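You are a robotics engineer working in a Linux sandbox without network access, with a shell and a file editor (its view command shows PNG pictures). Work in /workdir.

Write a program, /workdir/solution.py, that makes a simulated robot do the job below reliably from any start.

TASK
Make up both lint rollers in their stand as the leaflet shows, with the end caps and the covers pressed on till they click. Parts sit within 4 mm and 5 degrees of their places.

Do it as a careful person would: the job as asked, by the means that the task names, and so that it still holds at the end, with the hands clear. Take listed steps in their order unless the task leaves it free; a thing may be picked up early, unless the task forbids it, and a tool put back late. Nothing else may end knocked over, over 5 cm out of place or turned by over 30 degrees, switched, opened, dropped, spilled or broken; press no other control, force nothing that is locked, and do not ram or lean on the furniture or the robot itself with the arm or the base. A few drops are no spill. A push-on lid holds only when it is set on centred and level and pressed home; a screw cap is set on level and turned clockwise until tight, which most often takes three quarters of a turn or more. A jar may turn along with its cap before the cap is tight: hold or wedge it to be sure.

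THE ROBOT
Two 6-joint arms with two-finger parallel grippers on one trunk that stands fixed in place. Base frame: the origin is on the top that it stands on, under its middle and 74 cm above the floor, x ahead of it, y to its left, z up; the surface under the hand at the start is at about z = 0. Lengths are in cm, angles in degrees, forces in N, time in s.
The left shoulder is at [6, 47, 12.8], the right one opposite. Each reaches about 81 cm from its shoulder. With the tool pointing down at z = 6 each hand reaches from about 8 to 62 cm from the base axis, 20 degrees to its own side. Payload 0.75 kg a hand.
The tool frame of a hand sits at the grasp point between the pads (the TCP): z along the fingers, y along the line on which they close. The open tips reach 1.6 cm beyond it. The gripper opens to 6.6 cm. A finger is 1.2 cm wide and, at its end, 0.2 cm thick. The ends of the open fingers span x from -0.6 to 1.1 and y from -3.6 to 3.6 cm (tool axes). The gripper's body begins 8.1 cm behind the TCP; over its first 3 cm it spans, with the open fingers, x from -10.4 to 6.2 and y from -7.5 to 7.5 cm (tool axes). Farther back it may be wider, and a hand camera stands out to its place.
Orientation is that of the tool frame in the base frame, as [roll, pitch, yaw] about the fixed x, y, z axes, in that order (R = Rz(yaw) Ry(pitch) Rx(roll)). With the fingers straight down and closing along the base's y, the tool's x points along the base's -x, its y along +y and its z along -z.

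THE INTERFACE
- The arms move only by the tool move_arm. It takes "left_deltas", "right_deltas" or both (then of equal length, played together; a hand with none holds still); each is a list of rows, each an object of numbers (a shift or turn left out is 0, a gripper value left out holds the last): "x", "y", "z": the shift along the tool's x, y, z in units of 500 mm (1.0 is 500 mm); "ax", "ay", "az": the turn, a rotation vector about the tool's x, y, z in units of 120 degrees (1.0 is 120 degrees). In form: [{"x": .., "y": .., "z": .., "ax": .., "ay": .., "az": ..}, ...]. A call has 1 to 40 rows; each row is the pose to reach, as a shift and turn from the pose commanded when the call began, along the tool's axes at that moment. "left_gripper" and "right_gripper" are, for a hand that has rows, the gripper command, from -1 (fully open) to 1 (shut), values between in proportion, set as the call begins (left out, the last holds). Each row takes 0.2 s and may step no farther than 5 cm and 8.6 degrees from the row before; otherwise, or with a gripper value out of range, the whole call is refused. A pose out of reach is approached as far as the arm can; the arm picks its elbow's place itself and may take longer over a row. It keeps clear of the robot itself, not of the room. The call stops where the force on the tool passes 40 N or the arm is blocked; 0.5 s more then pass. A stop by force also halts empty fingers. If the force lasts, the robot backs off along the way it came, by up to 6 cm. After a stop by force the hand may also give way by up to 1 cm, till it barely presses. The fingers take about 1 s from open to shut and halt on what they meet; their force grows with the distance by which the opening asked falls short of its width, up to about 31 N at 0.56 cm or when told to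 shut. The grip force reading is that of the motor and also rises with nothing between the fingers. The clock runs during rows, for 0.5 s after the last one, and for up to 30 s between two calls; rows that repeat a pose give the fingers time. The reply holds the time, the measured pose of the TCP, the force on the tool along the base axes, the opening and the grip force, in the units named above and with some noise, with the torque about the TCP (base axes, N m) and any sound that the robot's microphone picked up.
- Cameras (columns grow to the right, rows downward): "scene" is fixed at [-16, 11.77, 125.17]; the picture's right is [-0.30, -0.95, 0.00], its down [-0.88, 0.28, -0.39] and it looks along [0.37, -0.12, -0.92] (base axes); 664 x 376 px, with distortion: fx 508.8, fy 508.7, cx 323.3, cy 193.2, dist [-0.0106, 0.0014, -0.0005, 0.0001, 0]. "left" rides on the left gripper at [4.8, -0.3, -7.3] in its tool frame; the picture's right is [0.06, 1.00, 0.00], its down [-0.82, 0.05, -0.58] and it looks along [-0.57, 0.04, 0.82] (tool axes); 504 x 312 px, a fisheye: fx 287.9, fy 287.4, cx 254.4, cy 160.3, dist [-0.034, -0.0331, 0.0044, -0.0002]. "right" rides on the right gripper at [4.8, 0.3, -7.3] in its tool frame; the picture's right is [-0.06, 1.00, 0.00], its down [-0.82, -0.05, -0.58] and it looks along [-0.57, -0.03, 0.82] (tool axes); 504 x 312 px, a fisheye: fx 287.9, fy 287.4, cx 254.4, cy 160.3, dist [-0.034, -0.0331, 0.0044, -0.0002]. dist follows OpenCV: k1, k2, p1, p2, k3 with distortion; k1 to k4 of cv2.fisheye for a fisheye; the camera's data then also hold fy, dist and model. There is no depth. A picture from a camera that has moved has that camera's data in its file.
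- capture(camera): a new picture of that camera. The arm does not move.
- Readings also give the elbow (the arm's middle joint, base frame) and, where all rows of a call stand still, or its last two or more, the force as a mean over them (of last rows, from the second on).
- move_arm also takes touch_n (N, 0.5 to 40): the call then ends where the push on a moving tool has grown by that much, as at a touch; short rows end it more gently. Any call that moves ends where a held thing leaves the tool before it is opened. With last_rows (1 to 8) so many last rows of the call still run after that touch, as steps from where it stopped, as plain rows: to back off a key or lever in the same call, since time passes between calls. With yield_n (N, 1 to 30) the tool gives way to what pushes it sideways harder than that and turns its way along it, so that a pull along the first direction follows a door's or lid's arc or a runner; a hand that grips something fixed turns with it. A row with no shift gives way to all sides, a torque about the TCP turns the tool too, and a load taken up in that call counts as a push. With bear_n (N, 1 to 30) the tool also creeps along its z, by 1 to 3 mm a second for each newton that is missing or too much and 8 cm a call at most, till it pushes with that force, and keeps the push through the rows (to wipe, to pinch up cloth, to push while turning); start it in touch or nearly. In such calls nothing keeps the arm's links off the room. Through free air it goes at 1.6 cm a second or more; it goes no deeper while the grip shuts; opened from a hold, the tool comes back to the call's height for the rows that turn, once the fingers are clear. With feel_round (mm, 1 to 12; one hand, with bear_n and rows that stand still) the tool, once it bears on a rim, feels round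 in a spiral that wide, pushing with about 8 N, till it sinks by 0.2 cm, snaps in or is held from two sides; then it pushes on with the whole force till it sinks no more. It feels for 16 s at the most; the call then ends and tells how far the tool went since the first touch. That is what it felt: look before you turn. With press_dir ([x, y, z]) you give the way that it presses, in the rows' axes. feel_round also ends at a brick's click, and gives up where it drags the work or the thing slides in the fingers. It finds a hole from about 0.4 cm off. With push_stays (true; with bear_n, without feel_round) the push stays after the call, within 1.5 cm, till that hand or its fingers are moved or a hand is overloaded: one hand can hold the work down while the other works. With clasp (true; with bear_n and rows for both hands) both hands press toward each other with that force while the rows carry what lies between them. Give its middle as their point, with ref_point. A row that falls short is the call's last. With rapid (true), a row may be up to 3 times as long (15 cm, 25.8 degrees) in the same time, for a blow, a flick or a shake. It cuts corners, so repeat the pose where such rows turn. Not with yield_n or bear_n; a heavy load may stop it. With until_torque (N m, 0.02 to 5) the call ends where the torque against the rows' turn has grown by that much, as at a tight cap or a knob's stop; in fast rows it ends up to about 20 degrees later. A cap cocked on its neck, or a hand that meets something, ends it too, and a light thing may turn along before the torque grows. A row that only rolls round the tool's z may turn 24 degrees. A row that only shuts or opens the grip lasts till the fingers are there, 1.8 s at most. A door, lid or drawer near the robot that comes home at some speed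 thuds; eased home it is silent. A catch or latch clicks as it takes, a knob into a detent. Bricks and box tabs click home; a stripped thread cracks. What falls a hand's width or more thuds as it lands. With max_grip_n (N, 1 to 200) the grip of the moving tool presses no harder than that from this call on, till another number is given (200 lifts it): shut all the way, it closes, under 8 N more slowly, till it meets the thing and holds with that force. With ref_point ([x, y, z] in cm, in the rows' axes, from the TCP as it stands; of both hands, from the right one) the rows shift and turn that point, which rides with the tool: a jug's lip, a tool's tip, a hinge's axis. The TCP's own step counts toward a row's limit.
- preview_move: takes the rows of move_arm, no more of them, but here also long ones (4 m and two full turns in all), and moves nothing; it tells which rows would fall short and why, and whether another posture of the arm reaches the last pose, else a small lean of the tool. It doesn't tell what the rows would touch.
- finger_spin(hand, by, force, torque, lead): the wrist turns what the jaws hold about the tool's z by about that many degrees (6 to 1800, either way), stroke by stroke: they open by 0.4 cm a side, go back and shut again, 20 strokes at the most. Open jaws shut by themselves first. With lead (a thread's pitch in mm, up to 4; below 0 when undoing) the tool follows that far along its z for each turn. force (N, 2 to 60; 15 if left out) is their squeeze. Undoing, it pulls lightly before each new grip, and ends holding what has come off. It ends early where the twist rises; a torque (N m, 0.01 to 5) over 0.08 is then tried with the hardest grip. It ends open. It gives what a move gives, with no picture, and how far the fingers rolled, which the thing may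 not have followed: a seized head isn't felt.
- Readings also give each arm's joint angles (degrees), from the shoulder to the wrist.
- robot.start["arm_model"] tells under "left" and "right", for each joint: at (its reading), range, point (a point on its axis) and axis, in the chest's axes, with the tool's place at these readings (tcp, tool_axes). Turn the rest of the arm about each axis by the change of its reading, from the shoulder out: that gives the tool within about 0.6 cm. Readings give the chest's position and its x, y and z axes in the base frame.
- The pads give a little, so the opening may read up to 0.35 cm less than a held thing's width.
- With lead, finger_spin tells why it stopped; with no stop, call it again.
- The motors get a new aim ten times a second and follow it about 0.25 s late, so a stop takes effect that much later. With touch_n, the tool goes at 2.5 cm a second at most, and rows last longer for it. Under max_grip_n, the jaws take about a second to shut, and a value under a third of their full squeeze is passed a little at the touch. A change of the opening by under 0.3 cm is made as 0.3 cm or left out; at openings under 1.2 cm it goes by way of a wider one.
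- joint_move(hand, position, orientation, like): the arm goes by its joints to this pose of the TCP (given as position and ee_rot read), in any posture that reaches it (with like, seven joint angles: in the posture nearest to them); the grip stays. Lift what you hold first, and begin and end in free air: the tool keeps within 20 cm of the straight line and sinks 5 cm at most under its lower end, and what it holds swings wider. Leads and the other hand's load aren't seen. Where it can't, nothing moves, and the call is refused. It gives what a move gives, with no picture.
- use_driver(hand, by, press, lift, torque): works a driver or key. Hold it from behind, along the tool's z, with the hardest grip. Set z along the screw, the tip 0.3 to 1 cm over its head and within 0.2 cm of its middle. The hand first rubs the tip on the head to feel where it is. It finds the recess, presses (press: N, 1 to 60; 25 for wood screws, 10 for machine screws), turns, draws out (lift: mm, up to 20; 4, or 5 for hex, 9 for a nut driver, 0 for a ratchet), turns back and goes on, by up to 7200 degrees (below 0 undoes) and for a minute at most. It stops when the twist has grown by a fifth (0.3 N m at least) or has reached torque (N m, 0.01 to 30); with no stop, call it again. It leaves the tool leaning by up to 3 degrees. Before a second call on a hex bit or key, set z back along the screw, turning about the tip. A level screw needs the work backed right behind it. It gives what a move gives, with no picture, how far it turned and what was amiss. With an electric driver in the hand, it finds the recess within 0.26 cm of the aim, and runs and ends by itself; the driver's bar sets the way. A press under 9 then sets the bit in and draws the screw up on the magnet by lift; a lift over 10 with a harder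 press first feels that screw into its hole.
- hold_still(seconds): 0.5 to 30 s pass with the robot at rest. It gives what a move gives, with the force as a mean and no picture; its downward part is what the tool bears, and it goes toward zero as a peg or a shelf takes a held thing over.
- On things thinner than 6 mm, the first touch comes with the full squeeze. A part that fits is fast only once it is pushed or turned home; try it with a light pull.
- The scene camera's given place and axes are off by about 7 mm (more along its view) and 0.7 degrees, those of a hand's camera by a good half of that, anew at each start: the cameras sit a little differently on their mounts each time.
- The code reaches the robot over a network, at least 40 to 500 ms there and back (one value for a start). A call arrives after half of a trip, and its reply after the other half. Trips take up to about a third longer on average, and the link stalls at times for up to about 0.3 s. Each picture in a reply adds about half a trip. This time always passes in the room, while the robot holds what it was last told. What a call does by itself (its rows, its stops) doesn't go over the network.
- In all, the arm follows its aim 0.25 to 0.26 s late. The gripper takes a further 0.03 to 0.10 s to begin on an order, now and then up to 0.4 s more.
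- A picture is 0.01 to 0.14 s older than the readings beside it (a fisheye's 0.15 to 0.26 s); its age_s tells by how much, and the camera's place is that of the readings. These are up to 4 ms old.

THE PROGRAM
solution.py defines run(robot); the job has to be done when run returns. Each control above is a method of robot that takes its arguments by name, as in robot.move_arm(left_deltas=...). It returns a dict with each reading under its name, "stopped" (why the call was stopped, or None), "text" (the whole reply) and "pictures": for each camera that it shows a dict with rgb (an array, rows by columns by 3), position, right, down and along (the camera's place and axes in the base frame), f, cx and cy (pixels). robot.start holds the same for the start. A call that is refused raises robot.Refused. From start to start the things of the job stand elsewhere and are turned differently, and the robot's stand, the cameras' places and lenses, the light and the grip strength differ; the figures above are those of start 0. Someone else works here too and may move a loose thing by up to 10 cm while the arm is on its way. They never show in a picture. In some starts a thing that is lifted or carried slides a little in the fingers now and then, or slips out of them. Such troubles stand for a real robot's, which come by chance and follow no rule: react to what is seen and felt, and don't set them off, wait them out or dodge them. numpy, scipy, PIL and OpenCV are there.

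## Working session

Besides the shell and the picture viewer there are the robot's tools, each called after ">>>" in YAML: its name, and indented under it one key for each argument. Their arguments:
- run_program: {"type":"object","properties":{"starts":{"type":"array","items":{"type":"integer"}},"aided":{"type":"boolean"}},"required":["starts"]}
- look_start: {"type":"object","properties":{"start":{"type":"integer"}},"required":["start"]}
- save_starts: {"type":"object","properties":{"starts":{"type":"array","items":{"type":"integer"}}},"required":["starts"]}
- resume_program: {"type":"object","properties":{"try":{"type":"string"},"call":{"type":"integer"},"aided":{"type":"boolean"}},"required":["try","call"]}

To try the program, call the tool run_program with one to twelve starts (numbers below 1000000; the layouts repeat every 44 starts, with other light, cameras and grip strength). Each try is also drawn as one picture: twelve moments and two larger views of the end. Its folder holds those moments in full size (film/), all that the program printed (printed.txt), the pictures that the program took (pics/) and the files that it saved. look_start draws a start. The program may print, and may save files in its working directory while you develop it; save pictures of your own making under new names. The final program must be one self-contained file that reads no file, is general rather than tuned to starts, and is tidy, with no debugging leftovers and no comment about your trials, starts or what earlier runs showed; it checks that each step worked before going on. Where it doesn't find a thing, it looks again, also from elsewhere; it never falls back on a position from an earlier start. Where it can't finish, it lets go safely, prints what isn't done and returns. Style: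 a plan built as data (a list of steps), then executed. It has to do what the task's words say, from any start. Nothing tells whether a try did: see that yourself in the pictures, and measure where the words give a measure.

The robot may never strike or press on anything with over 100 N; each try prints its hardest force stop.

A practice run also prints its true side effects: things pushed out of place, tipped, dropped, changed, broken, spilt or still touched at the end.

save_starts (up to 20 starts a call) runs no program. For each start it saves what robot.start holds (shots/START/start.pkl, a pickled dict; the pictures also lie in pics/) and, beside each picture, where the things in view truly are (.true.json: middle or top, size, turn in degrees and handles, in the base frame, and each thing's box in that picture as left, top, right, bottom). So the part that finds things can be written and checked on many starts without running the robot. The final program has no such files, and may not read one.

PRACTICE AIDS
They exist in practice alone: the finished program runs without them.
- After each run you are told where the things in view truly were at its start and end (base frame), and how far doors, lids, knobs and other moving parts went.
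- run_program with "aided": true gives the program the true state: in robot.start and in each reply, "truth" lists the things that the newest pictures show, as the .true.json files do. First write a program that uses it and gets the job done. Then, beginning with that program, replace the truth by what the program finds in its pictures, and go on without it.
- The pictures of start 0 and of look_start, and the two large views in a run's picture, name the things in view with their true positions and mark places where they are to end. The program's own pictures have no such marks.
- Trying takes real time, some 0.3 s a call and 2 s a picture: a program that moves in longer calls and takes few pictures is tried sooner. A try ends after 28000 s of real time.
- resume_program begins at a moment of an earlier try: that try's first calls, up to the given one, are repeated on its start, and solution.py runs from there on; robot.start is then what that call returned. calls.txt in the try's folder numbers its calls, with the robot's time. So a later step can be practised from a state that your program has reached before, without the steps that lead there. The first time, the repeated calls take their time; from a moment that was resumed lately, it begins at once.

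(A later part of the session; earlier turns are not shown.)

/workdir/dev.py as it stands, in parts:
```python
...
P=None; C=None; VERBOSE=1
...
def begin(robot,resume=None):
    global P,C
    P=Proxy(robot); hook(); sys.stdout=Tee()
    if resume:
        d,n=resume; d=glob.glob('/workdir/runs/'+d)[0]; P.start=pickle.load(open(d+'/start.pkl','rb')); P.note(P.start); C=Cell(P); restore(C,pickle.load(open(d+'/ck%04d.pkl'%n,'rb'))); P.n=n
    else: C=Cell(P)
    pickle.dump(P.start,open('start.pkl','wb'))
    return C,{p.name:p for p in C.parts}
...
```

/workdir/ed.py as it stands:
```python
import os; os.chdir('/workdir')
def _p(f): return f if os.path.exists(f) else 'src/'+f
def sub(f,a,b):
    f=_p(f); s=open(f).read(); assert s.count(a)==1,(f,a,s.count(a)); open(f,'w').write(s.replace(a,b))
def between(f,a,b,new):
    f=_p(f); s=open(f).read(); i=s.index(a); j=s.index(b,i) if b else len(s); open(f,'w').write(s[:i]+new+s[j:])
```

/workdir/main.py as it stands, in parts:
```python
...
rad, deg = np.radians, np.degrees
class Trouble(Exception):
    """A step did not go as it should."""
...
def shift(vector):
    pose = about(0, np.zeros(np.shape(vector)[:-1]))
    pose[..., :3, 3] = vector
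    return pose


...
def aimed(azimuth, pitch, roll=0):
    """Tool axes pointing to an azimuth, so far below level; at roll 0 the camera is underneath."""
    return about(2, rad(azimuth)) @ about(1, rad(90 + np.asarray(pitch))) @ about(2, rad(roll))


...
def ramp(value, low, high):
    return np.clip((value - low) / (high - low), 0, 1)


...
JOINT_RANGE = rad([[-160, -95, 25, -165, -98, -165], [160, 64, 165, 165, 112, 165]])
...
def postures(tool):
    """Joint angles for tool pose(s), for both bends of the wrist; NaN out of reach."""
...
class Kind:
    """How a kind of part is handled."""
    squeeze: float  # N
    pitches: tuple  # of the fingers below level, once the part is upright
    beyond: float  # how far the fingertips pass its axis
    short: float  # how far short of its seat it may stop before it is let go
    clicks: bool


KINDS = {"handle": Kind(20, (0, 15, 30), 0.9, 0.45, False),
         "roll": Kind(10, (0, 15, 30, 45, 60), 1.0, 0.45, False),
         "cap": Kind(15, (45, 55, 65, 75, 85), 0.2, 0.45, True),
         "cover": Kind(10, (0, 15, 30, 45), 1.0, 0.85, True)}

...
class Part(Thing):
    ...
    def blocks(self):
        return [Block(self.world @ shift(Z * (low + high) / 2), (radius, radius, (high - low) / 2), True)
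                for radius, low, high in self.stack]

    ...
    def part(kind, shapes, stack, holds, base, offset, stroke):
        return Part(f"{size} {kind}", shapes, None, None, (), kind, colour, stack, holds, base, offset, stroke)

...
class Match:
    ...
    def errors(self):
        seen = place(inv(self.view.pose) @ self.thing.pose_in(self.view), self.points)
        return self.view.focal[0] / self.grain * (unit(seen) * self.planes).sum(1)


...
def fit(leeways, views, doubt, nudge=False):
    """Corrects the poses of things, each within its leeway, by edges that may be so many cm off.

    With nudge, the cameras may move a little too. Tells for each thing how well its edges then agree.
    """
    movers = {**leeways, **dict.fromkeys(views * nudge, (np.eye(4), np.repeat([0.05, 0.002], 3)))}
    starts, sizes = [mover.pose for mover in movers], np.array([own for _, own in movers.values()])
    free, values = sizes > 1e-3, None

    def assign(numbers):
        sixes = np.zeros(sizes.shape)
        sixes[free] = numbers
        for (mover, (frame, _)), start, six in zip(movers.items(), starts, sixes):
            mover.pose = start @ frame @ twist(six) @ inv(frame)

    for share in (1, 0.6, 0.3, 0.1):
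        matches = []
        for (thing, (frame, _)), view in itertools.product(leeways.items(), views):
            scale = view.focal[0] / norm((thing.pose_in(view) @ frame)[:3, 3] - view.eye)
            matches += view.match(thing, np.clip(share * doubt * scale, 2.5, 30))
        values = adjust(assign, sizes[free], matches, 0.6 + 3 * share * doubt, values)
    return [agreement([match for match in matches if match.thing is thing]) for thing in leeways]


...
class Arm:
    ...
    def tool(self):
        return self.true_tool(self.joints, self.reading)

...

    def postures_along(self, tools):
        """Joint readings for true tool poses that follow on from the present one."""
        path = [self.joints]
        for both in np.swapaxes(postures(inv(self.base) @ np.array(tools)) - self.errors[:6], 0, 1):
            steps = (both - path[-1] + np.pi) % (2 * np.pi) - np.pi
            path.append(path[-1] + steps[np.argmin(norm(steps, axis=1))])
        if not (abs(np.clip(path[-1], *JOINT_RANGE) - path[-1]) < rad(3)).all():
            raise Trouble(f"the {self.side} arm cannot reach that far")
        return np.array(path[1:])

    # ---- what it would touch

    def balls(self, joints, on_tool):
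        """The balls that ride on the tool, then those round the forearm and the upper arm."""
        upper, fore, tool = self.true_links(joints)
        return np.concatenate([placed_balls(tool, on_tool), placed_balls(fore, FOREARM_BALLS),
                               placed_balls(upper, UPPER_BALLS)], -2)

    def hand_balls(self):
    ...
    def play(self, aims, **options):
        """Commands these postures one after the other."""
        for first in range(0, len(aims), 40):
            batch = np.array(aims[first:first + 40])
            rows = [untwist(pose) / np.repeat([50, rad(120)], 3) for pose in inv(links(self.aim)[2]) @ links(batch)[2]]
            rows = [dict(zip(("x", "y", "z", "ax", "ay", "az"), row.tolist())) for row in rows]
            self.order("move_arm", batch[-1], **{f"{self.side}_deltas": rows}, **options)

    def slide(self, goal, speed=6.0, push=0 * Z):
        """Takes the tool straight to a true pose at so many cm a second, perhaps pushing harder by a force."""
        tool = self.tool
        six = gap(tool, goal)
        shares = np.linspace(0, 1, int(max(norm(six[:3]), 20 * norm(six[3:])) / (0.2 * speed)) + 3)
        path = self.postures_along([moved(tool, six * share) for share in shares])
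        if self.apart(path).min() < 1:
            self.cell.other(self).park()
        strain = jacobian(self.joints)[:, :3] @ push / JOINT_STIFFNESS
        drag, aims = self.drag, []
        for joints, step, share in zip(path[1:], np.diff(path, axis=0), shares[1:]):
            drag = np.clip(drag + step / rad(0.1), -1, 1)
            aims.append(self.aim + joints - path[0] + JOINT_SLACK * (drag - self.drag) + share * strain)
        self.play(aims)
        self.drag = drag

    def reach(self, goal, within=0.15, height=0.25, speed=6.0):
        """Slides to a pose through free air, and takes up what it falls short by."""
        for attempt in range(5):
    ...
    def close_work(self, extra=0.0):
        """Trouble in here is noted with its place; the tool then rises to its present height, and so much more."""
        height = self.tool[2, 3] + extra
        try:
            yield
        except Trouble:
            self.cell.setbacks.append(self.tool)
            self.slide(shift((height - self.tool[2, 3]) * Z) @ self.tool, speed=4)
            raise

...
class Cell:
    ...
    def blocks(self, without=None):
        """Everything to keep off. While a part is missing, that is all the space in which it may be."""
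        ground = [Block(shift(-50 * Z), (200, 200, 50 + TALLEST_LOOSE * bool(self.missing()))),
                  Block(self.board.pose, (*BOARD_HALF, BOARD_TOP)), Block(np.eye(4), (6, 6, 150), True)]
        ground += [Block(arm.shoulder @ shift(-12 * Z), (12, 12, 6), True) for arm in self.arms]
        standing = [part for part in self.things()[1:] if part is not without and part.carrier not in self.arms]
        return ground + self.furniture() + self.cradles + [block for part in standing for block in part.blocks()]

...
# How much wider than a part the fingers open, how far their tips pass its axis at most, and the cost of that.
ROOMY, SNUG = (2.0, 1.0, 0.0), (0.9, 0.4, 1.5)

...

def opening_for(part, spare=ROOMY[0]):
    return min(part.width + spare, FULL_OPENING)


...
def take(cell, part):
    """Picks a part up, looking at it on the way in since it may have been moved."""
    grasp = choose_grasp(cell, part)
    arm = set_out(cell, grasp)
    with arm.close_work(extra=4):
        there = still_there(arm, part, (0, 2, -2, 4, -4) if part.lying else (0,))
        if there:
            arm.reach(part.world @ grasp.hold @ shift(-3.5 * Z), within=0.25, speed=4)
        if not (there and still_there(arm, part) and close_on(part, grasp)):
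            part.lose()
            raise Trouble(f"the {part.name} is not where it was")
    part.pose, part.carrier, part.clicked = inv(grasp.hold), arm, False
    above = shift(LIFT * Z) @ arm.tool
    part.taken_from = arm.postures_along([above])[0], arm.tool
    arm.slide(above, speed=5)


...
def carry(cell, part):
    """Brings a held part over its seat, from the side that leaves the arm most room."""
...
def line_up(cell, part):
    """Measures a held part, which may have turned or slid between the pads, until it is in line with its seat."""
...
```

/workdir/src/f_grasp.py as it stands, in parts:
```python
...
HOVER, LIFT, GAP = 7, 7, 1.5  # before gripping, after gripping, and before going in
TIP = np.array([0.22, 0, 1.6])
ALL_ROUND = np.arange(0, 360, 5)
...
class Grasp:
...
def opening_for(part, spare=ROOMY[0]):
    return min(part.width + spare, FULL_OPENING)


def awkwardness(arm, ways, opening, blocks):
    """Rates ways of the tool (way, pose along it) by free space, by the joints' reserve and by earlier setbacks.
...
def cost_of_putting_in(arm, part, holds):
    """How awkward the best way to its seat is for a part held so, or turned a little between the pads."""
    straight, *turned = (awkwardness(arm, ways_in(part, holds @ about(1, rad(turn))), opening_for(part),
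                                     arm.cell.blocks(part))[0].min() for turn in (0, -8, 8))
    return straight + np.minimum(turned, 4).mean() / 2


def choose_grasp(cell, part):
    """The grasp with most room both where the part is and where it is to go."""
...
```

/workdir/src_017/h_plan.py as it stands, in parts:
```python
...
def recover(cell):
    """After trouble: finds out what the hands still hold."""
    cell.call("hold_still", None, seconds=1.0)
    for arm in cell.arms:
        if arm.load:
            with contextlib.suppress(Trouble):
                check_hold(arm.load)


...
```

```bash
cd /workdir && for r in 028 029 030; do echo == $r; grep -E "inhand|take|TEXT|LEFT|Could" runs/${r}_start85/log.txt | cut -c1-200; done
```

```text
== 028
  #206 slide take [0. 0. 7.] left [-0.1  -0.02  0.07] 0.4 deg F [-0.1  0.3 -7.9] w 2.3
LEFT kept 2.3
== 029
  #206 slide take [0. 0. 7.] left [-0.    0.06  0.2 ] 0.4 deg F [-0.3 -0.3 -7.4] w 2.5
  #224 inhand large handle shift [ 0.29  0.03 -0.09] turn [-0.02 -0.31 -0.09]
LEFT kept 2.5
== 030
  #206 slide take [0. 0. 7.] left [-0.01  0.02  0.04] 0.3 deg F [-0.4  0.1 -8. ] w 2.3
  #224 inhand large handle shift [-0.18  0.03 -0.2 ] turn [ 0.04  0.24 -0.16]
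LEFT kept 2.3
```

```bash
cd /workdir && cat > solution.py <<'E'
import sys; sys.path.insert(0,'/workdir')
import dev
from dev import *
def run(robot):
    c,N=dev.begin(robot,('026_start85',190))
    p=N['large handle']
    try:
        M.take(c,p); M.carry(c,p); M.line_up(c,p); print('LEFT kept',p.carrier.opening)
    except M.Trouble as e: print('Could not',e,dev.P.n)
E
```

```text
(no output)
```

>>> resume_program:
  try: "026_start85"
  call: 190
  aided: true

```text
start 85: the program ran to its end; ended at 299 s after 34 calls; force stops 0; side effects: lint large handle is still touched; picture: runs/031_start85/film.png
truly, at the start (base frame, cm): large roller handle middle [32.3, 25.9, 4.2], turned -90.0 degrees; large sticky roll middle [33.0, -27.0, 5.8], turned 29.0 degrees; small roller handle middle [31.3, 15.9, 4.2], turned -90.0 degrees; small sticky roll middle [23.3, -28.8, 4.8], turned 85.0 degrees; large end cap middle [45.4, 17.7, 1.6], turned 162.0 degrees; large roller cover middle [40.9, -5.8, 3.4], turned -152.0 degrees; small end cap middle [48.4, -1.5, 1.6], turned -17.0 degrees; small roller cover middle [47.7, -25.3, 2.9], turned 169.0 degrees; lint roller stand middle [29.5, -1.0, 3.3], turned -90.0 degrees; lint roller board middle [32.5, -1.0, 2.2], turned -90.0 degrees; lint roller leaflet middle [62.0, -1.0, 13.3], turned -90.0 degrees
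truly, at the end (base frame, cm): large roller handle middle [30.0, 4.0, 19.0], turned 177.0 degrees; large sticky roll middle [33.0, -27.0, 5.8], turned 29.0 degrees; small roller handle middle [30.1, -5.8, 11.3], turned -125.0 degrees; small sticky roll middle [23.3, -28.8, 4.8], turned 85.0 degrees; large end cap middle [45.4, 17.7, 1.6], turned 162.0 degrees; large roller cover middle [41.1, -5.7, 3.4], turned 32.0 degrees; small end cap middle [48.4, -1.5, 1.6], turned -17.0 degrees; small roller cover middle [46.8, -25.0, 2.9], turned 165.0 degrees; lint roller stand middle [29.5, -1.0, 3.3], turned -90.0 degrees; lint roller board middle [32.5, -1.0, 2.2], turned -90.0 degrees; lint roller leaflet middle [62.0, -1.0, 13.3], turned -90.0 degrees
LEFT kept 2.5
```

```bash
cd /workdir && for r in 031; do echo == $r; grep -E "inhand|take|TEXT|LEFT|Could" runs/${r}_start85/log.txt | cut -c1-200; done; grep -h "slide take" runs/02[136]*/log.txt | awk '{print $NF}' | sort | uniq -c
```

```text
== 031
  #206 slide take [0. 0. 7.] left [-0.07  0.04  0.06] 0.5 deg F [ 0.   0.2 -7.4] w 2.5
  #224 inhand large handle shift [ 0.27  0.04 -0.18] turn [0.12 1.04 0.45]
LEFT kept 2.5
      1 1.75
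      3 1.76
      2 1.77
      4 1.78
      1 1.79
      6 1.8
      5 1.81
      8 1.82
      7 1.83
      1 1.84
      1 2.42
      1 2.46
     10 2.48
      2 2.49
     18 2.5
      7 2.51
     18 2.52
      7 2.53
      7 2.54
      2 2.55
      1 2.57
      1 3.03
      9 3.04
      5 3.06
      1 3.07
      1 3.08
      1 3.09
      4 3.1
      2 3.11
      4 3.12
      3 3.13
      4 3.14
      1 3.15
      2 3.46
      2 3.47
      2 3.48
      2 3.49
      4 3.5
      8 3.51
      5 3.52
      4 3.53
      6 3.54
      1 3.55
      1 3.56
      2 3.95
      2 3.96
      3 3.97
      2 3.98
      1 3.99
      3 4.0
      3 4.02
      3 4.03
      1 4.05
      7 4.06
      4 4.07
      4 4.08
      2 4.09
      1 4.1
      1 4.11
      1 4.12
      4 4.13
     11 4.14
      5 4.15
      1 5.05
      1 5.08
      3 5.11
      5 5.12
      3 5.13
      1 5.14
      4 5.15
      1 5.16
      2 5.17
      1 5.19
      1 5.2
      1 5.22
```

```bash
cd /workdir && python3 - <<'E'
import glob,re,numpy as np
def vec(s): return np.array([float(x) for x in s.split()])
for d in sorted(glob.glob('runs/01[79]*')+glob.glob('runs/02[136]*'),key=lambda d:int(d.split('start')[1])%44):
    try: L=open(d+'/log.txt').read().splitlines()
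    except: continue
    ev=[]
    for l in L:
        if 'inhand' in l:
            a,b=map(vec,re.findall(r'\[(.*?)\]',l))
            if np.abs(a).max()>.6 or np.abs(b).max()>12: ev.append(' '.join(l.split()[2:4])+' %s %s'%(a.round(1),b.round(0)))
        if 'left the tool' in l: ev.append('OUT')
    print(d[5:],int(d.split('start')[1])%44,ev)
E
```

```text
017_start0 0 []
021_start44 0 ['large cover [-0.8  0.1 -0.2] [-0.  3.  1.]']
019_start1 1 []
019_start2 2 ['large roll [0.8 0.  0.1] [ 0. -3. -0.]']
017_start3 3 []
021_start47 3 []
019_start4 4 []
021_start49 5 ['small cap [ 0.9  0.  -0.4] [ 1. -9.  1.]']
021_start50 6 []
021_start51 7 []
021_start52 8 []
021_start53 9 []
021_start54 10 []
021_start55 11 []
019_start12 12 ['large handle [-0.6 -0.  -0.2] [0. 1. 0.]', 'large cover [ 0.3 -0.1 -1. ] [-0.  0.  1.]']
021_start57 13 ['large cover [ 0.7  0.  -0. ] [0. 2. 0.]']
021_start58 14 []
017_start15 15 []
023_start60 16 ['small roll [1.8 0.  0.8] [-0. -4.  0.]', 'large cover [-1.6  0.1  0.5] [ 0. -2.  0.]']
023_start61 17 []
023_start62 18 ['small cap [ 0.4  0.1 -0.2] [ -7. -60.   2.]']
023_start63 19 ['large cover [ 0.3  0.1 -0.8] [ 0.  2. -1.]']
023_start64 20 ['large roll [-0.7  0.   0.8] [ 0.  1. -1.]']
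023_start65 21 ['large cover [ 0.3  0.  -0.7] [0. 5. 1.]']
019_start22 22 []
021_start66 22 ['small roll [1.6 0.  0.9] [-1. -1.  1.]']
023_start67 23 ['large cover [ 0.4 -0.  -0.7] [-0.  2. -1.]']
023_start68 24 []
023_start69 25 []
023_start70 26 []
023_start71 27 []
023_start72 28 []
026_start73 29 []
026_start74 30 []
026_start75 31 ['large roll [ 2.3 -0.   0.7] [ 0.  0. -0.]']
026_start76 32 []
026_start77 33 []
026_start78 34 []
026_start79 35 ['OUT', 'OUT']
026_start80 36 []
026_start81 37 []
026_start82 38 ['OUT']
019_start39 39 []
019_start40 40 ['large cover [ 0.6  0.1 -0.9] [1. 1. 2.]']
026_start85 41 ['OUT']
026_start86 42 ['OUT']
019_start43 43 []
```

```bash
cd /workdir && ls runs/026_start79 | grep -v -E "^(ck|fit|id)[0-9]" ; tail -5 runs/026_start79/printed.txt; tail -3 runs/026_start79/calls.txt; grep -n -B12 -A6 "Could not" runs/026_start76/log.txt | cut -c1-190 | head -90
```

```text
calls.txt
film
film.png
log.txt
pics
printed.txt
solution.py
start.pkl
    return place(self.world, self.length / 2 * Z)
  File "/workdir/main.py", line 61, in place
    return np.asarray(points, float) @ np.swapaxes(pose[..., :3, :3], -1, -2) + (
                                                   ~~~~^^^^^^^^^^^^^
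TypeError: 'NoneType' object is not subscriptable
688 887.3 s capture
689 888.5 s hold_still
690 888.6 s capture
171-  #441 fit large cap 0.62 moved 0.06 cm 0.0 deg true [41.4, 0.2, 1.6] tilt 0 (#441) err [ 0.13 -0.01 -0.13] mis 
172-  #442 slide creep [-0.01 -0.21 -0.88] left [-0.07  0.05 -0.27] 0.3 deg F [ 4.8 -4.1  3.5] w 4.49
173-  #443 slide creep [-0.07 -0.11 -0.89] left [-0.02  0.04 -0.1 ] 0.3 deg F [ 4.5 -3.1  3.3] w 4.49
174-  #444 slide creep [-0.07 -0.09 -0.89] left [ 0.01 -0.01  0.01] 0.3 deg F [ 2.6 -3.   4.4] w 4.49
175-  #445 slide creep [-0.05 -0.12 -0.89] left [ 0.17 -0.18  0.16] 0.8 deg F [-11.9  13.9   3.4] w 4.52
176-  #446 slide reach [ 0.17 -0.17  0.16] left [-0.13  0.26  0.03] 0.3 deg F [-14.3  17.   -1.2] w 4.49
177-  #447 slide reach [-0.13  0.26  0.03] left [0.01 0.07 0.15] 0.2 deg F [ 15.  -18.6   1.3] w 4.49
178-  #449 slide take [0. 0. 7.] left [-0.07 -0.14  0.19] 0.5 deg F [-12.8  15.6  -4.6] w 3.56
179-  #464 inhand large cap shift [ 0.05 -0.02 -0.26] turn [0.51 6.74 0.14]
180-  #464 fit large cap 0.56 moved 0.02 cm 1.1 deg true [30.0, 3.9, 26.4] tilt 7 (#464) err [-0.02  0.05 -0.04] mis [0.03 3.91 7.64]
181-  #464 fit large handle 0.47 moved 0.13 cm 0.2 deg true [30.1, 3.9, 12.3] tilt 0 (#464) err [-0.01 -0.04 -0.15] mis [ 0.04 -0.12  0.22]
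182-  #464 fit large roll 0.75 moved 0.12 cm 0.2 deg true [30.1, 3.9, 16.6] tilt 0 (#464) err [-0.   -0.01 -0.12] mis [0.03 0.03 0.  ]
183:Could not set the large cap in its place: the large cap cannot be put in as it is held.
184-== #464 t=611 begin set the large cap in its place
185:Could not set the large cap in its place: the large cap cannot be put in as it is held.
186-  #471 refused joint_move it found no way there; nothing moved left [50.63 53.41  0.   28.62  5.31 93.57 87.26] from [array([-45.9,  45.1,  30.2,  10.1,  85.7, -42.5]), array([  4.5, -16
187-  #472 slide creep [-0.04 -0.03 -0.5 ] left [0.13 0.13 0.06] 0.4 deg F [ 13.3 -15.    2.4] w 3.5
188-  #473 slide creep [ 0.06  0.07 -0.5 ] left [ 0.03 -0.03  0.5 ] 0.3 deg F [ 14.7 -19.    1.2] w 3.5
189-  #474 slide creep [ 0.04  0.01 -0.5 ] left [ 0.   -0.03  0.  ] 0.3 deg F [ 16.3 -21.3   2.7] w 3.5
190-  #475 slide creep [ 0.02 -0.02 -0.5 ] left [-0.06  0.05 -0.25] 0.2 deg F [ 14.7 -18.3   1.8] w 3.5
191-  #476 slide creep [-0.03  0.02 -0.5 ] left [ 0.05 -0.05  0.17] 0.4 deg F [ 13.5 -17.1   1. ] w 3.5
```

```bash
cd /workdir && grep -n -B14 -A12 "cannot reach" runs/026_start82/log.txt | cut -c1-190 | head -60; sed -n 36,60p runs/026_start77/log.txt | cut -c1-190
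```

```text
221-  #518 slide press_home [0. 0. 0.] left [-0.02 -0.05  0.1 ] 0.2 deg F [ 4.8 -7.3 27.4] w 0.0
222-  #520 slide reach [ 0.21 -0.16  3.94] left [-0.07  0.21  0.21] 0.2 deg F [ -8.5  14.6 -10.5] w 0.0
223-  #527 fit large cap 0.54 moved 0.13 cm 1.9 deg true [30.1, 3.8, 22.5] tilt 0 (#527) err [-0.11 -0.02  0.  ] mis [ 0.01 -0.05  1.97]
224-  #527 fit large handle 0.25 moved 0.05 cm 0.4 deg true [30.1, 3.8, 12.3] tilt 0 (#527) err [-0.04 -0.03 -0.05] mis [ 0.04 -0.02  0.43]
225-  #527 fit large roll 0.63 moved 0.11 cm 0.4 deg true [30.0, 3.8, 16.6] tilt 0 (#527) err [ 0.   -0.06 -0.03] mis [0.03 0.02 0.  ]
226-== #527 t=689 begin set the small cap in its place
227-  #544 identify 3 views 1 s
228-     large cover [37.02 -7.72  3.31] axis [-0.12 -0.99 -0.01] true [37.0, -7.7, 3.4] tilt 90 (#544) err [-0.03 -0.01 -0.02]
229-  grasp left h 1.9 pitch 65 cam over tool z [-0.26 -0.12 -0.96] open 4.6 0.3 s
230-  #551 fit small cap 0.62 moved 0.08 cm 0.2 deg true [39.9, 3.9, 1.6] tilt 0 (#551) err [ 0.03 -0.09 -0.  ] mis 
231-  #551 fit small cap 0.62 moved 0.08 cm 0.2 deg true [39.9, 3.9, 1.6] tilt 0 (#551) err [ 0.03 -0.09 -0.  ] mis 
232-  #552 slide reach [-0.97 -0.45 -3.42] left [-0.02 -0.17  0.69] 1.0 deg F [ 18.  -16.    0.7] w 4.61
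233-  #553 slide reach [-0.02 -0.17  0.69] left [-0.03  0.03  0.02] 0.3 deg F [ 18.2 -16.3   0.5] w 4.61
234-  #555 fit small cap 0.00 moved 0.00 cm 0.0 deg true [43.8, -3.9, 1.6] tilt 0 (#555) err [-3.87  7.71 -0.  ] mis 
235:Could not set the small cap in its place: the left arm cannot reach that far.
236-== #555 t=725 begin set the small cap in its place
237-  #574 identify 3 views 1 s
238-     small cap [43.92 -4.05  1.7 ] axis [-0.02 -0.02  1.  ] true [43.8, -3.9, 1.6] tilt 0 (#574) err [ 0.06 -0.11  0.17]
239-  grasp right h 2.1 pitch 65 cam under tool z [-0.28  0.31 -0.91] open 4.6 0.5 s
240-  #582 fit small cap 0.63 moved 0.04 cm 0.1 deg true [43.8, -3.9, 1.6] tilt 0 (#582) err [ 0.07 -0.11  0.13] mis 
241-  #582 fit small cap 0.62 moved 0.05 cm 0.1 deg true [43.8, -3.9, 1.6] tilt 0 (#582) err [ 0.06 -0.11  0.12] mis 
242-  #583 slide reach [-1.05  1.18 -3.28] left [-0.12 -0.06 -0.04] 0.2 deg F [ 0.9 -0.3  3.2] w 4.61
243-  #585 fit small cap 0.66 moved 0.08 cm 0.1 deg true [43.8, -3.9, 1.6] tilt 0 (#585) err [ 0.01 -0.07  0.1 ] mis 
244-  #586 slide creep [-0.35  0.26 -0.79] left [0.19 0.05 0.52] 0.8 deg F [18.  14.4 -1. ] w 4.61
245-  #587 slide creep [-0.26  0.4  -0.77] left [0.02 0.05 0.04] 0.1 deg F [ 3.9  4.3 -1.5] w 4.61
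246-  #588 slide creep [-0.25  0.36 -0.79] left [-0.03  0.01 -0.28] 0.4 deg F [-0.5 -1.7  3.6] w 4.61
247-  #589 slide creep [-0.12  0.16 -0.5 ] left [-0.04 -0.14 -0.2 ] 0.5 deg F [-1.3 -1.2  2. ] w 4.61
  #163 slide creep [ 0.04 -0.02 -0.4 ] left [-0.02  0.03  0.15] 0.2 deg F [-10.9   9.9   1.2] w 1.81
  #164 slide creep [ 0.    0.01 -0.4 ] left [-0.02  0.03 -0.39] 0.3 deg F [-6.5  6.5  2.8] w 1.81
  #165 slide close_work [0.   0.   2.23] left [-0.1   0.1   1.05] 0.5 deg F [ 3.8 -5.  -4.1] w 1.81
Could not set the small handle in its place: the small handle did not go on.
== #165 t=218 begin set the small handle in its place
  #181 inhand small handle shift [-0.03  0.04  0.15] turn [ 0.1  -0.85  0.36]
  #181 fit small handle 0.56 moved 0.01 cm 0.4 deg true [30.1, -5.7, 17.9] tilt 1 (#181) err [-0.04 -0.05  0.02] mis [0.32 6.66 1.42]
  #181 fit stand 0.70 moved 0.08 cm 0.0 deg
  #182 slide reach [-0.01 -0.03 -1.74] left [ 0.13  0.1  -0.38] 0.5 deg F [ 1.3 -1.3  3.8] w 1.81
  #183 slide reach [ 0.13  0.1  -0.38] left [0.02 0.05 0.05] 0.3 deg F [ 0.3 -0.7  3. ] w 1.81
  #184 slide creep [ 0.02  0.03 -0.4 ] left [-0.03 -0.01 -0.07] 0.1 deg F [ 0.7 -1.7  3.8] w 1.81
  #185 slide creep [-0.01  0.01 -0.4 ] left [-0.07 -0.04 -0.02] 0.2 deg F [ 1.1 -0.9  3.7] w 1.81
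  #186 slide creep [-0.05 -0.02 -0.4 ] left [-0.07 -0.04  0.06] 0.2 deg F [ 1.2 -1.5  4.4] w 1.81
  #187 slide creep [-0.06 -0.03 -0.4 ] left [-0.03  0.06  0.1 ] 0.3 deg F [ 2.1 -0.3  4.4] w 1.81
  #188 slide creep [-0.04  0.02 -0.4 ] left [-0.03  0.06 -0.05] 0.2 deg F [ 0.8 -1.4  4.3] w 1.81
  #189 slide creep [-0.04  0.05 -0.4 ] left [ 0.09 -0.06  0.01] 0.4 deg F [ 0.5 -3.3  3.1] w 1.81
  #190 slide creep [ 0.04 -0.02 -0.4 ] left [0.08 0.04 0.01] 0.3 deg F [-0.8 -1.8  4.3] w 1.81
  #191 slide creep [ 0.06  0.02 -0.4 ] left [-0.09 -0.08  0.06] 0.2 deg F [-0.6  1.5  2.3] w 1.81
  #192 slide creep [-0.03 -0.04 -0.4 ] left [-0.04 -0.05  0.  ] 0.2 deg F [-0.6  1.9  3.1] w 1.81
  #193 slide creep [-0.03 -0.04 -0.4 ] left [ 0.02  0.06 -0.17] 0.5 deg F [ 1.8 -0.5  4. ] w 1.81
  #194 slide creep [ 0.    0.02 -0.4 ] left [-0.03  0.06  0.04] 0.1 deg F [ 1.6 -0.7  4.4] w 1.81
  #195 slide creep [-0.02  0.04 -0.27] left [ 0.08 -0.04 -0.08] 0.4 deg F [ 0.2 -2.4  3.5] w 1.81
  #197 slide let_go [-4.78  4.83  1.68] left [-0.19 -0.06  0.1 ] 0.5 deg F [ 3.8 -9.9 -4.2] w 4.03
  #202 fit small handle 0.55 moved 0.12 cm 2.3 deg true [30.1, -5.8, 11.3] tilt 0 (#202) err [ 0.03 -0.06  0.02] mis [0.34 0.06 2.35]
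  #202 fit stand 0.79 moved 0.07 cm 0.1 deg
```

```bash
cd /workdir && cp -r src src_027 && python3 - <<'E'
from ed import *
between('d_arm.py','    def postures_along','    # ---- what it would touch','''    def postures_along(self, tools):
        """Joint readings for true tool poses that begin at the present one, as far as the arm can follow them."""
        path = [self.joints]
        for both in np.swapaxes(postures(inv(self.base) @ np.array(tools)) - self.errors[:6], 0, 1):
            steps = (both - path[-1] + np.pi) % (2 * np.pi) - np.pi
            joints = path[-1] + steps[np.argmin(norm(steps, axis=1))]
            if not (abs(np.clip(joints, *JOINT_RANGE) - joints) < rad(3)).all():
                break
            path.append(joints)
        return np.array(path[1:] or path)

''')
sub('d_arm.py','''        self.play(aims)
        self.drag = drag
''','''        self.play(aims)
        self.drag = drag
        if len(path) < len(shares):
            raise Trouble(f"the {self.side} arm cannot reach that far")
''')
sub('d_arm.py','''            self.slide(shift((height - self.tool[2, 3]) * Z) @ self.tool, speed=4)
''','''            with contextlib.suppress(Trouble):
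                self.slide(shift((height - self.tool[2, 3]) * Z) @ self.tool, speed=4)
''')
sub('g_steps.py','arm.postures_along([above])[0]','arm.postures_along([arm.tool, above])[-1]')
sub('b_things.py','Kind(20, (0, 15, 30), 0.9,','Kind(20, (0, 15, 30), 1.5,')
sub('b_things.py','Kind(10, (0, 15, 30, 45), 1.0, 0.85','Kind(10, (0, 15, 30, 45), 1.5, 0.85')
sub('b_things.py','beyond: float  # how far the fingertips pass its axis','beyond: float  # how far the fingertips pass its axis, if there is room')
sub('f_grasp.py','ROOMY, SNUG = (2.0, 1.0, 0.0), (0.9, 0.4, 1.5)','GRIPS = ((2.0, 1.5, 0.0), (2.0, 0.9, 0.4), (0.9, 0.4, 1.5))')
sub('f_grasp.py','spare=ROOMY[0]','spare=GRIPS[0][0]')
sub('f_grasp.py','''itertools.product(
            (ROOMY, SNUG), cell.arms''','''itertools.product(
            GRIPS, cell.arms''')
E
sh build.sh; cat t31.py | head -40; grep -n "ROOMY\|SNUG" main.py *.py | head
```

```text
from t10 import *
def rate(a,way,joints,opening,blocks):
    on=np.vstack([finger_balls(opening),HAND_BALLS]); b=a.balls(joints,on); wanted=np.r_[np.clip(1.4-0.25*on[:,2],1,3.5),np.full(b.shape[-2]-len(on),4)]
    cl=clearances(b,blocks); r=cl/wanted; i=np.unravel_index(r.argmin(),r.shape); return r.min(),'cl %.2f blk %d ball %d'%(cl[i],i[0],i[2])
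T0=time.time()
for n in range(int(sys.argv[1]),44,2):
    c,T=cell_from_truth(n,1); out=[]
    for kind in KINDS:
        for p in c.parts[::-1 if kind=="handle" else 1]:
            if p.kind!=kind: continue
            if p.pose[1,3]<100:
              try:
                g=choose_grasp(c,p); a,h=g.arm,g.hold; at=p.pose@h
                W=np.stack([at@shift(-HOVER*Z),at,shift(LIFT*Z)@at])[None]; k1,q=awkwardness(a,W,g.opening,c.blocks()); r1=rate(a,W[0],q[0],g.opening,c.blocks())
                W=ways_in(p,about(2,rad(ALL_ROUND))@h); k2,q=awkwardness(a,W,opening_for(p),c.blocks(p)); j=k2.argmin(); r2=rate(a,W[j],q[j],opening_for(p),c.blocks(p))
                tot=cost_of_putting_in(a,p,about(2,rad(ALL_ROUND))@h)
                if k1[0]>2 or tot>1.8 or r1[0]<.2 or r2[0]<.3 or (p.lying and abs(at[2,1])>.4): print(n,p.name,a.side,'pitch %.0f'%-deg(np.arcsin(h[2,2])),'tilt %.2f open %.1f'%(at[2,1],g.opening),'take %.1f'%k1[0],r1[1],'| put %.1f/%.1f'%(k2[j],tot),r2[1],flush=True)
              except Trouble: print(n,'NO',p.name)
            p.pose=p.seat; p.fitted=True
print(time.time()-T0)
```

```bash
cd /workdir && python3 - <<'E'
from ed import *
between('f_grasp.py','def choose_grasp','def choose_push','''def choose_grasp(cell, part):
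    """The grasp with most room both where the part is and where it is to go."""
    best, choice, kind = np.inf, None, KINDS[part.kind]
    for (spare, depth, handicap), arm, height, pitch, roll in itertools.product(
            GRIPS, cell.arms, part.holds, kind.pitches, (0, 180)):
        if handicap > best:
            break
        holds = shift(height * Z) @ aimed(ALL_ROUND, pitch, roll) @ shift(min(kind.beyond, depth) * Z - TIP)
        at, opening = part.world @ holds, opening_for(part, spare)
        taking, postures = awkwardness(arm, np.stack([at @ shift(-HOVER * Z), at, shift(LIFT * Z) @ at], 1),
                                       opening, cell.blocks())
        seen_end_on = ramp(pitch + (17 if roll else -17), 45, 65)
        taking += handicap + 0.02 * abs(pitch - kind.pitches[1]) + part.lying * (6 * at[:, 2, 1] ** 2 + seen_end_on)
        if taking.min() < best and (cost := taking.min() + cost_of_putting_in(arm, part, holds)) < best:
            best, choice = cost, Grasp(arm, postures[np.argmin(taking), 0], holds[np.argmin(taking)], opening)
    if choice is None:
        raise Trouble(f"there is no way to grip the {part.name}")
    return choice


''')
E
sh build.sh; (python3 t31.py 0 > my/o0.txt 2>&1 &) ; python3 t31.py 1 > my/o1.txt 2>&1; sleep 15; cat my/o0.txt my/o1.txt | cut -c1-150; cp my/sol_dev.py solution.py; cat solution.py
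```

```text
2 large cover right pitch 15 tilt -0.00 open 6.6 take 0.3 cl 0.90 blk 19 ball 8 | put 3.2/5.2 cl 0.71 blk 21 ball 24
4 small cap right pitch 55 tilt 0.00 open 4.6 take 2.2 cl 0.26 blk 1 ball 0 | put 0.0/0.0 cl 0.92 blk 23 ball 0
6 large cover right pitch -0 tilt -0.09 open 6.6 take 0.3 cl 0.83 blk 19 ball 6 | put 2.6/4.2 cl 0.87 blk 21 ball 25
10 large cover right pitch 45 tilt 0.09 open 6.6 take 0.9 cl 1.85 blk 1 ball 46 | put 1.1/2.7 cl 1.15 blk 22 ball 27
12 large cover left pitch 15 tilt -0.42 open 5.9 take 1.4 cl 0.42 blk 19 ball 1 | put 0.0/0.0 cl 1.44 blk 16 ball 11
14 large cover right pitch 15 tilt -0.09 open 6.6 take 0.3 cl 0.94 blk 19 ball 10 | put 2.1/3.2 cl 0.80 blk 21 ball 20
16 large cover right pitch 15 tilt 0.00 open 6.6 take 0.2 cl 0.94 blk 19 ball 10 | put 2.1/3.2 cl 0.80 blk 21 ball 20
20 large cover right pitch 30 tilt -0.00 open 6.6 take 0.4 cl 0.91 blk 19 ball 9 | put 1.5/2.2 cl 1.25 blk 22 ball 27
24 large cap left pitch 55 tilt 0.00 open 5.6 take 2.2 cl 0.27 blk 1 ball 3 | put 0.0/0.0 cl 0.92 blk 16 ball 2
30 large cover right pitch 30 tilt -0.09 open 6.6 take 0.3 cl 0.91 blk 19 ball 11 | put 1.7/2.5 cl 1.06 blk 21 ball 20
34 large cover right pitch 15 tilt -0.09 open 6.6 take 0.2 cl 0.94 blk 19 ball 11 | put 2.1/3.2 cl 0.80 blk 21 ball 20
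38 large cover right pitch -0 tilt 0.17 open 6.6 take 0.5 cl 2.34 blk 21 ball 44 | put 2.8/4.5 cl 0.87 blk 21 ball 26
42 large cover right pitch -0 tilt 0.00 open 6.6 take 0.3 cl 0.91 blk 19 ball 8 | put 1.0/1.9 cl 1.65 blk 2 ball 50
93.63832950592041
5 small cap right pitch 75 tilt 0.00 open 4.6 take 2.2 cl 0.90 blk 18 ball 20 | put 0.0/0.0 cl 1.03 blk 23 ball 0
7 large cover left pitch 30 tilt 0.26 open 6.6 take 4.0 cl 0.96 blk 23 ball 43 | put 0.1/0.2 cl 2.68 blk 17 ball 44
11 large cover right pitch 15 tilt 0.00 open 6.6 take 0.2 cl 0.94 blk 19 ball 11 | put 2.1/3.2 cl 0.80 blk 21 ball 20
13 large cover left pitch 45 tilt 0.50 open 5.9 take 2.9 cl 0.48 blk 19 ball 6 | put 0.2/0.4 cl 2.33 blk 17 ball 44
15 large cover right pitch 30 tilt 0.26 open 5.9 take 5.6 cl 0.14 blk 5 ball 2 | put 2.1/3.3 cl 0.93 blk 22 ball 34
21 large cover right pitch 30 tilt -0.17 open 6.6 take 0.7 cl 0.91 blk 19 ball 9 | put 1.5/2.2 cl 1.25 blk 22 ball 27
23 large cover right pitch 15 tilt 0.09 open 6.6 take 0.2 cl 0.94 blk 19 ball 8 | put 2.2/3.2 cl 0.80 blk 21 ball 23
25 large cap left pitch 75 tilt 0.00 open 5.6 take 2.2 cl 0.73 blk 19 ball 23 | put 0.3/1.3 cl 1.02 blk 16 ball 2
27 large cover right pitch 15 tilt -0.09 open 6.6 take 0.7 cl 0.94 blk 19 ball 8 | put 2.2/3.2 cl 0.80 blk 21 ball 23
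29 large cover right pitch -0 tilt -0.09 open 6.6 take 0.2 cl 0.83 blk 19 ball 4 | put 2.3/3.5 cl 0.87 blk 21 ball 27
35 large cap left pitch 45 tilt 0.00 open 5.6 take 3.7 cl 0.20 blk 1 ball 2 | put 0.1/0.1 cl 0.88 blk 16 ball 2
35 large cover right pitch 15 tilt 0.00 open 6.6 take 0.3 cl 0.94 blk 19 ball 10 | put 2.1/3.2 cl 0.80 blk 21 ball 20
37 large cover right pitch 15 tilt -0.17 open 6.6 take 0.2 cl 0.94 blk 19 ball 11 | put 2.1/3.2 cl 0.80 blk 21 ball 20
39 large cap left pitch 45 tilt 0.00 open 4.5 take 6.2 cl 0.20 blk 1 ball 2 | put 0.1/0.1 cl 0.88 blk 16 ball 2
39 large cover right pitch 30 tilt 0.09 open 6.6 take 0.5 cl 0.91 blk 19 ball 11 | put 1.7/2.5 cl 1.06 blk 21 ball 20
43 small cap right pitch 45 tilt -0.33 open 3.5 take 5.7 cl 0.22 blk 0 ball 0 | put 0.1/0.1 cl 0.88 blk 23 ball 1
95.42630386352539
import sys; sys.path.insert(0,'/workdir')
import dev
def run(robot): dev.whole(robot)
```

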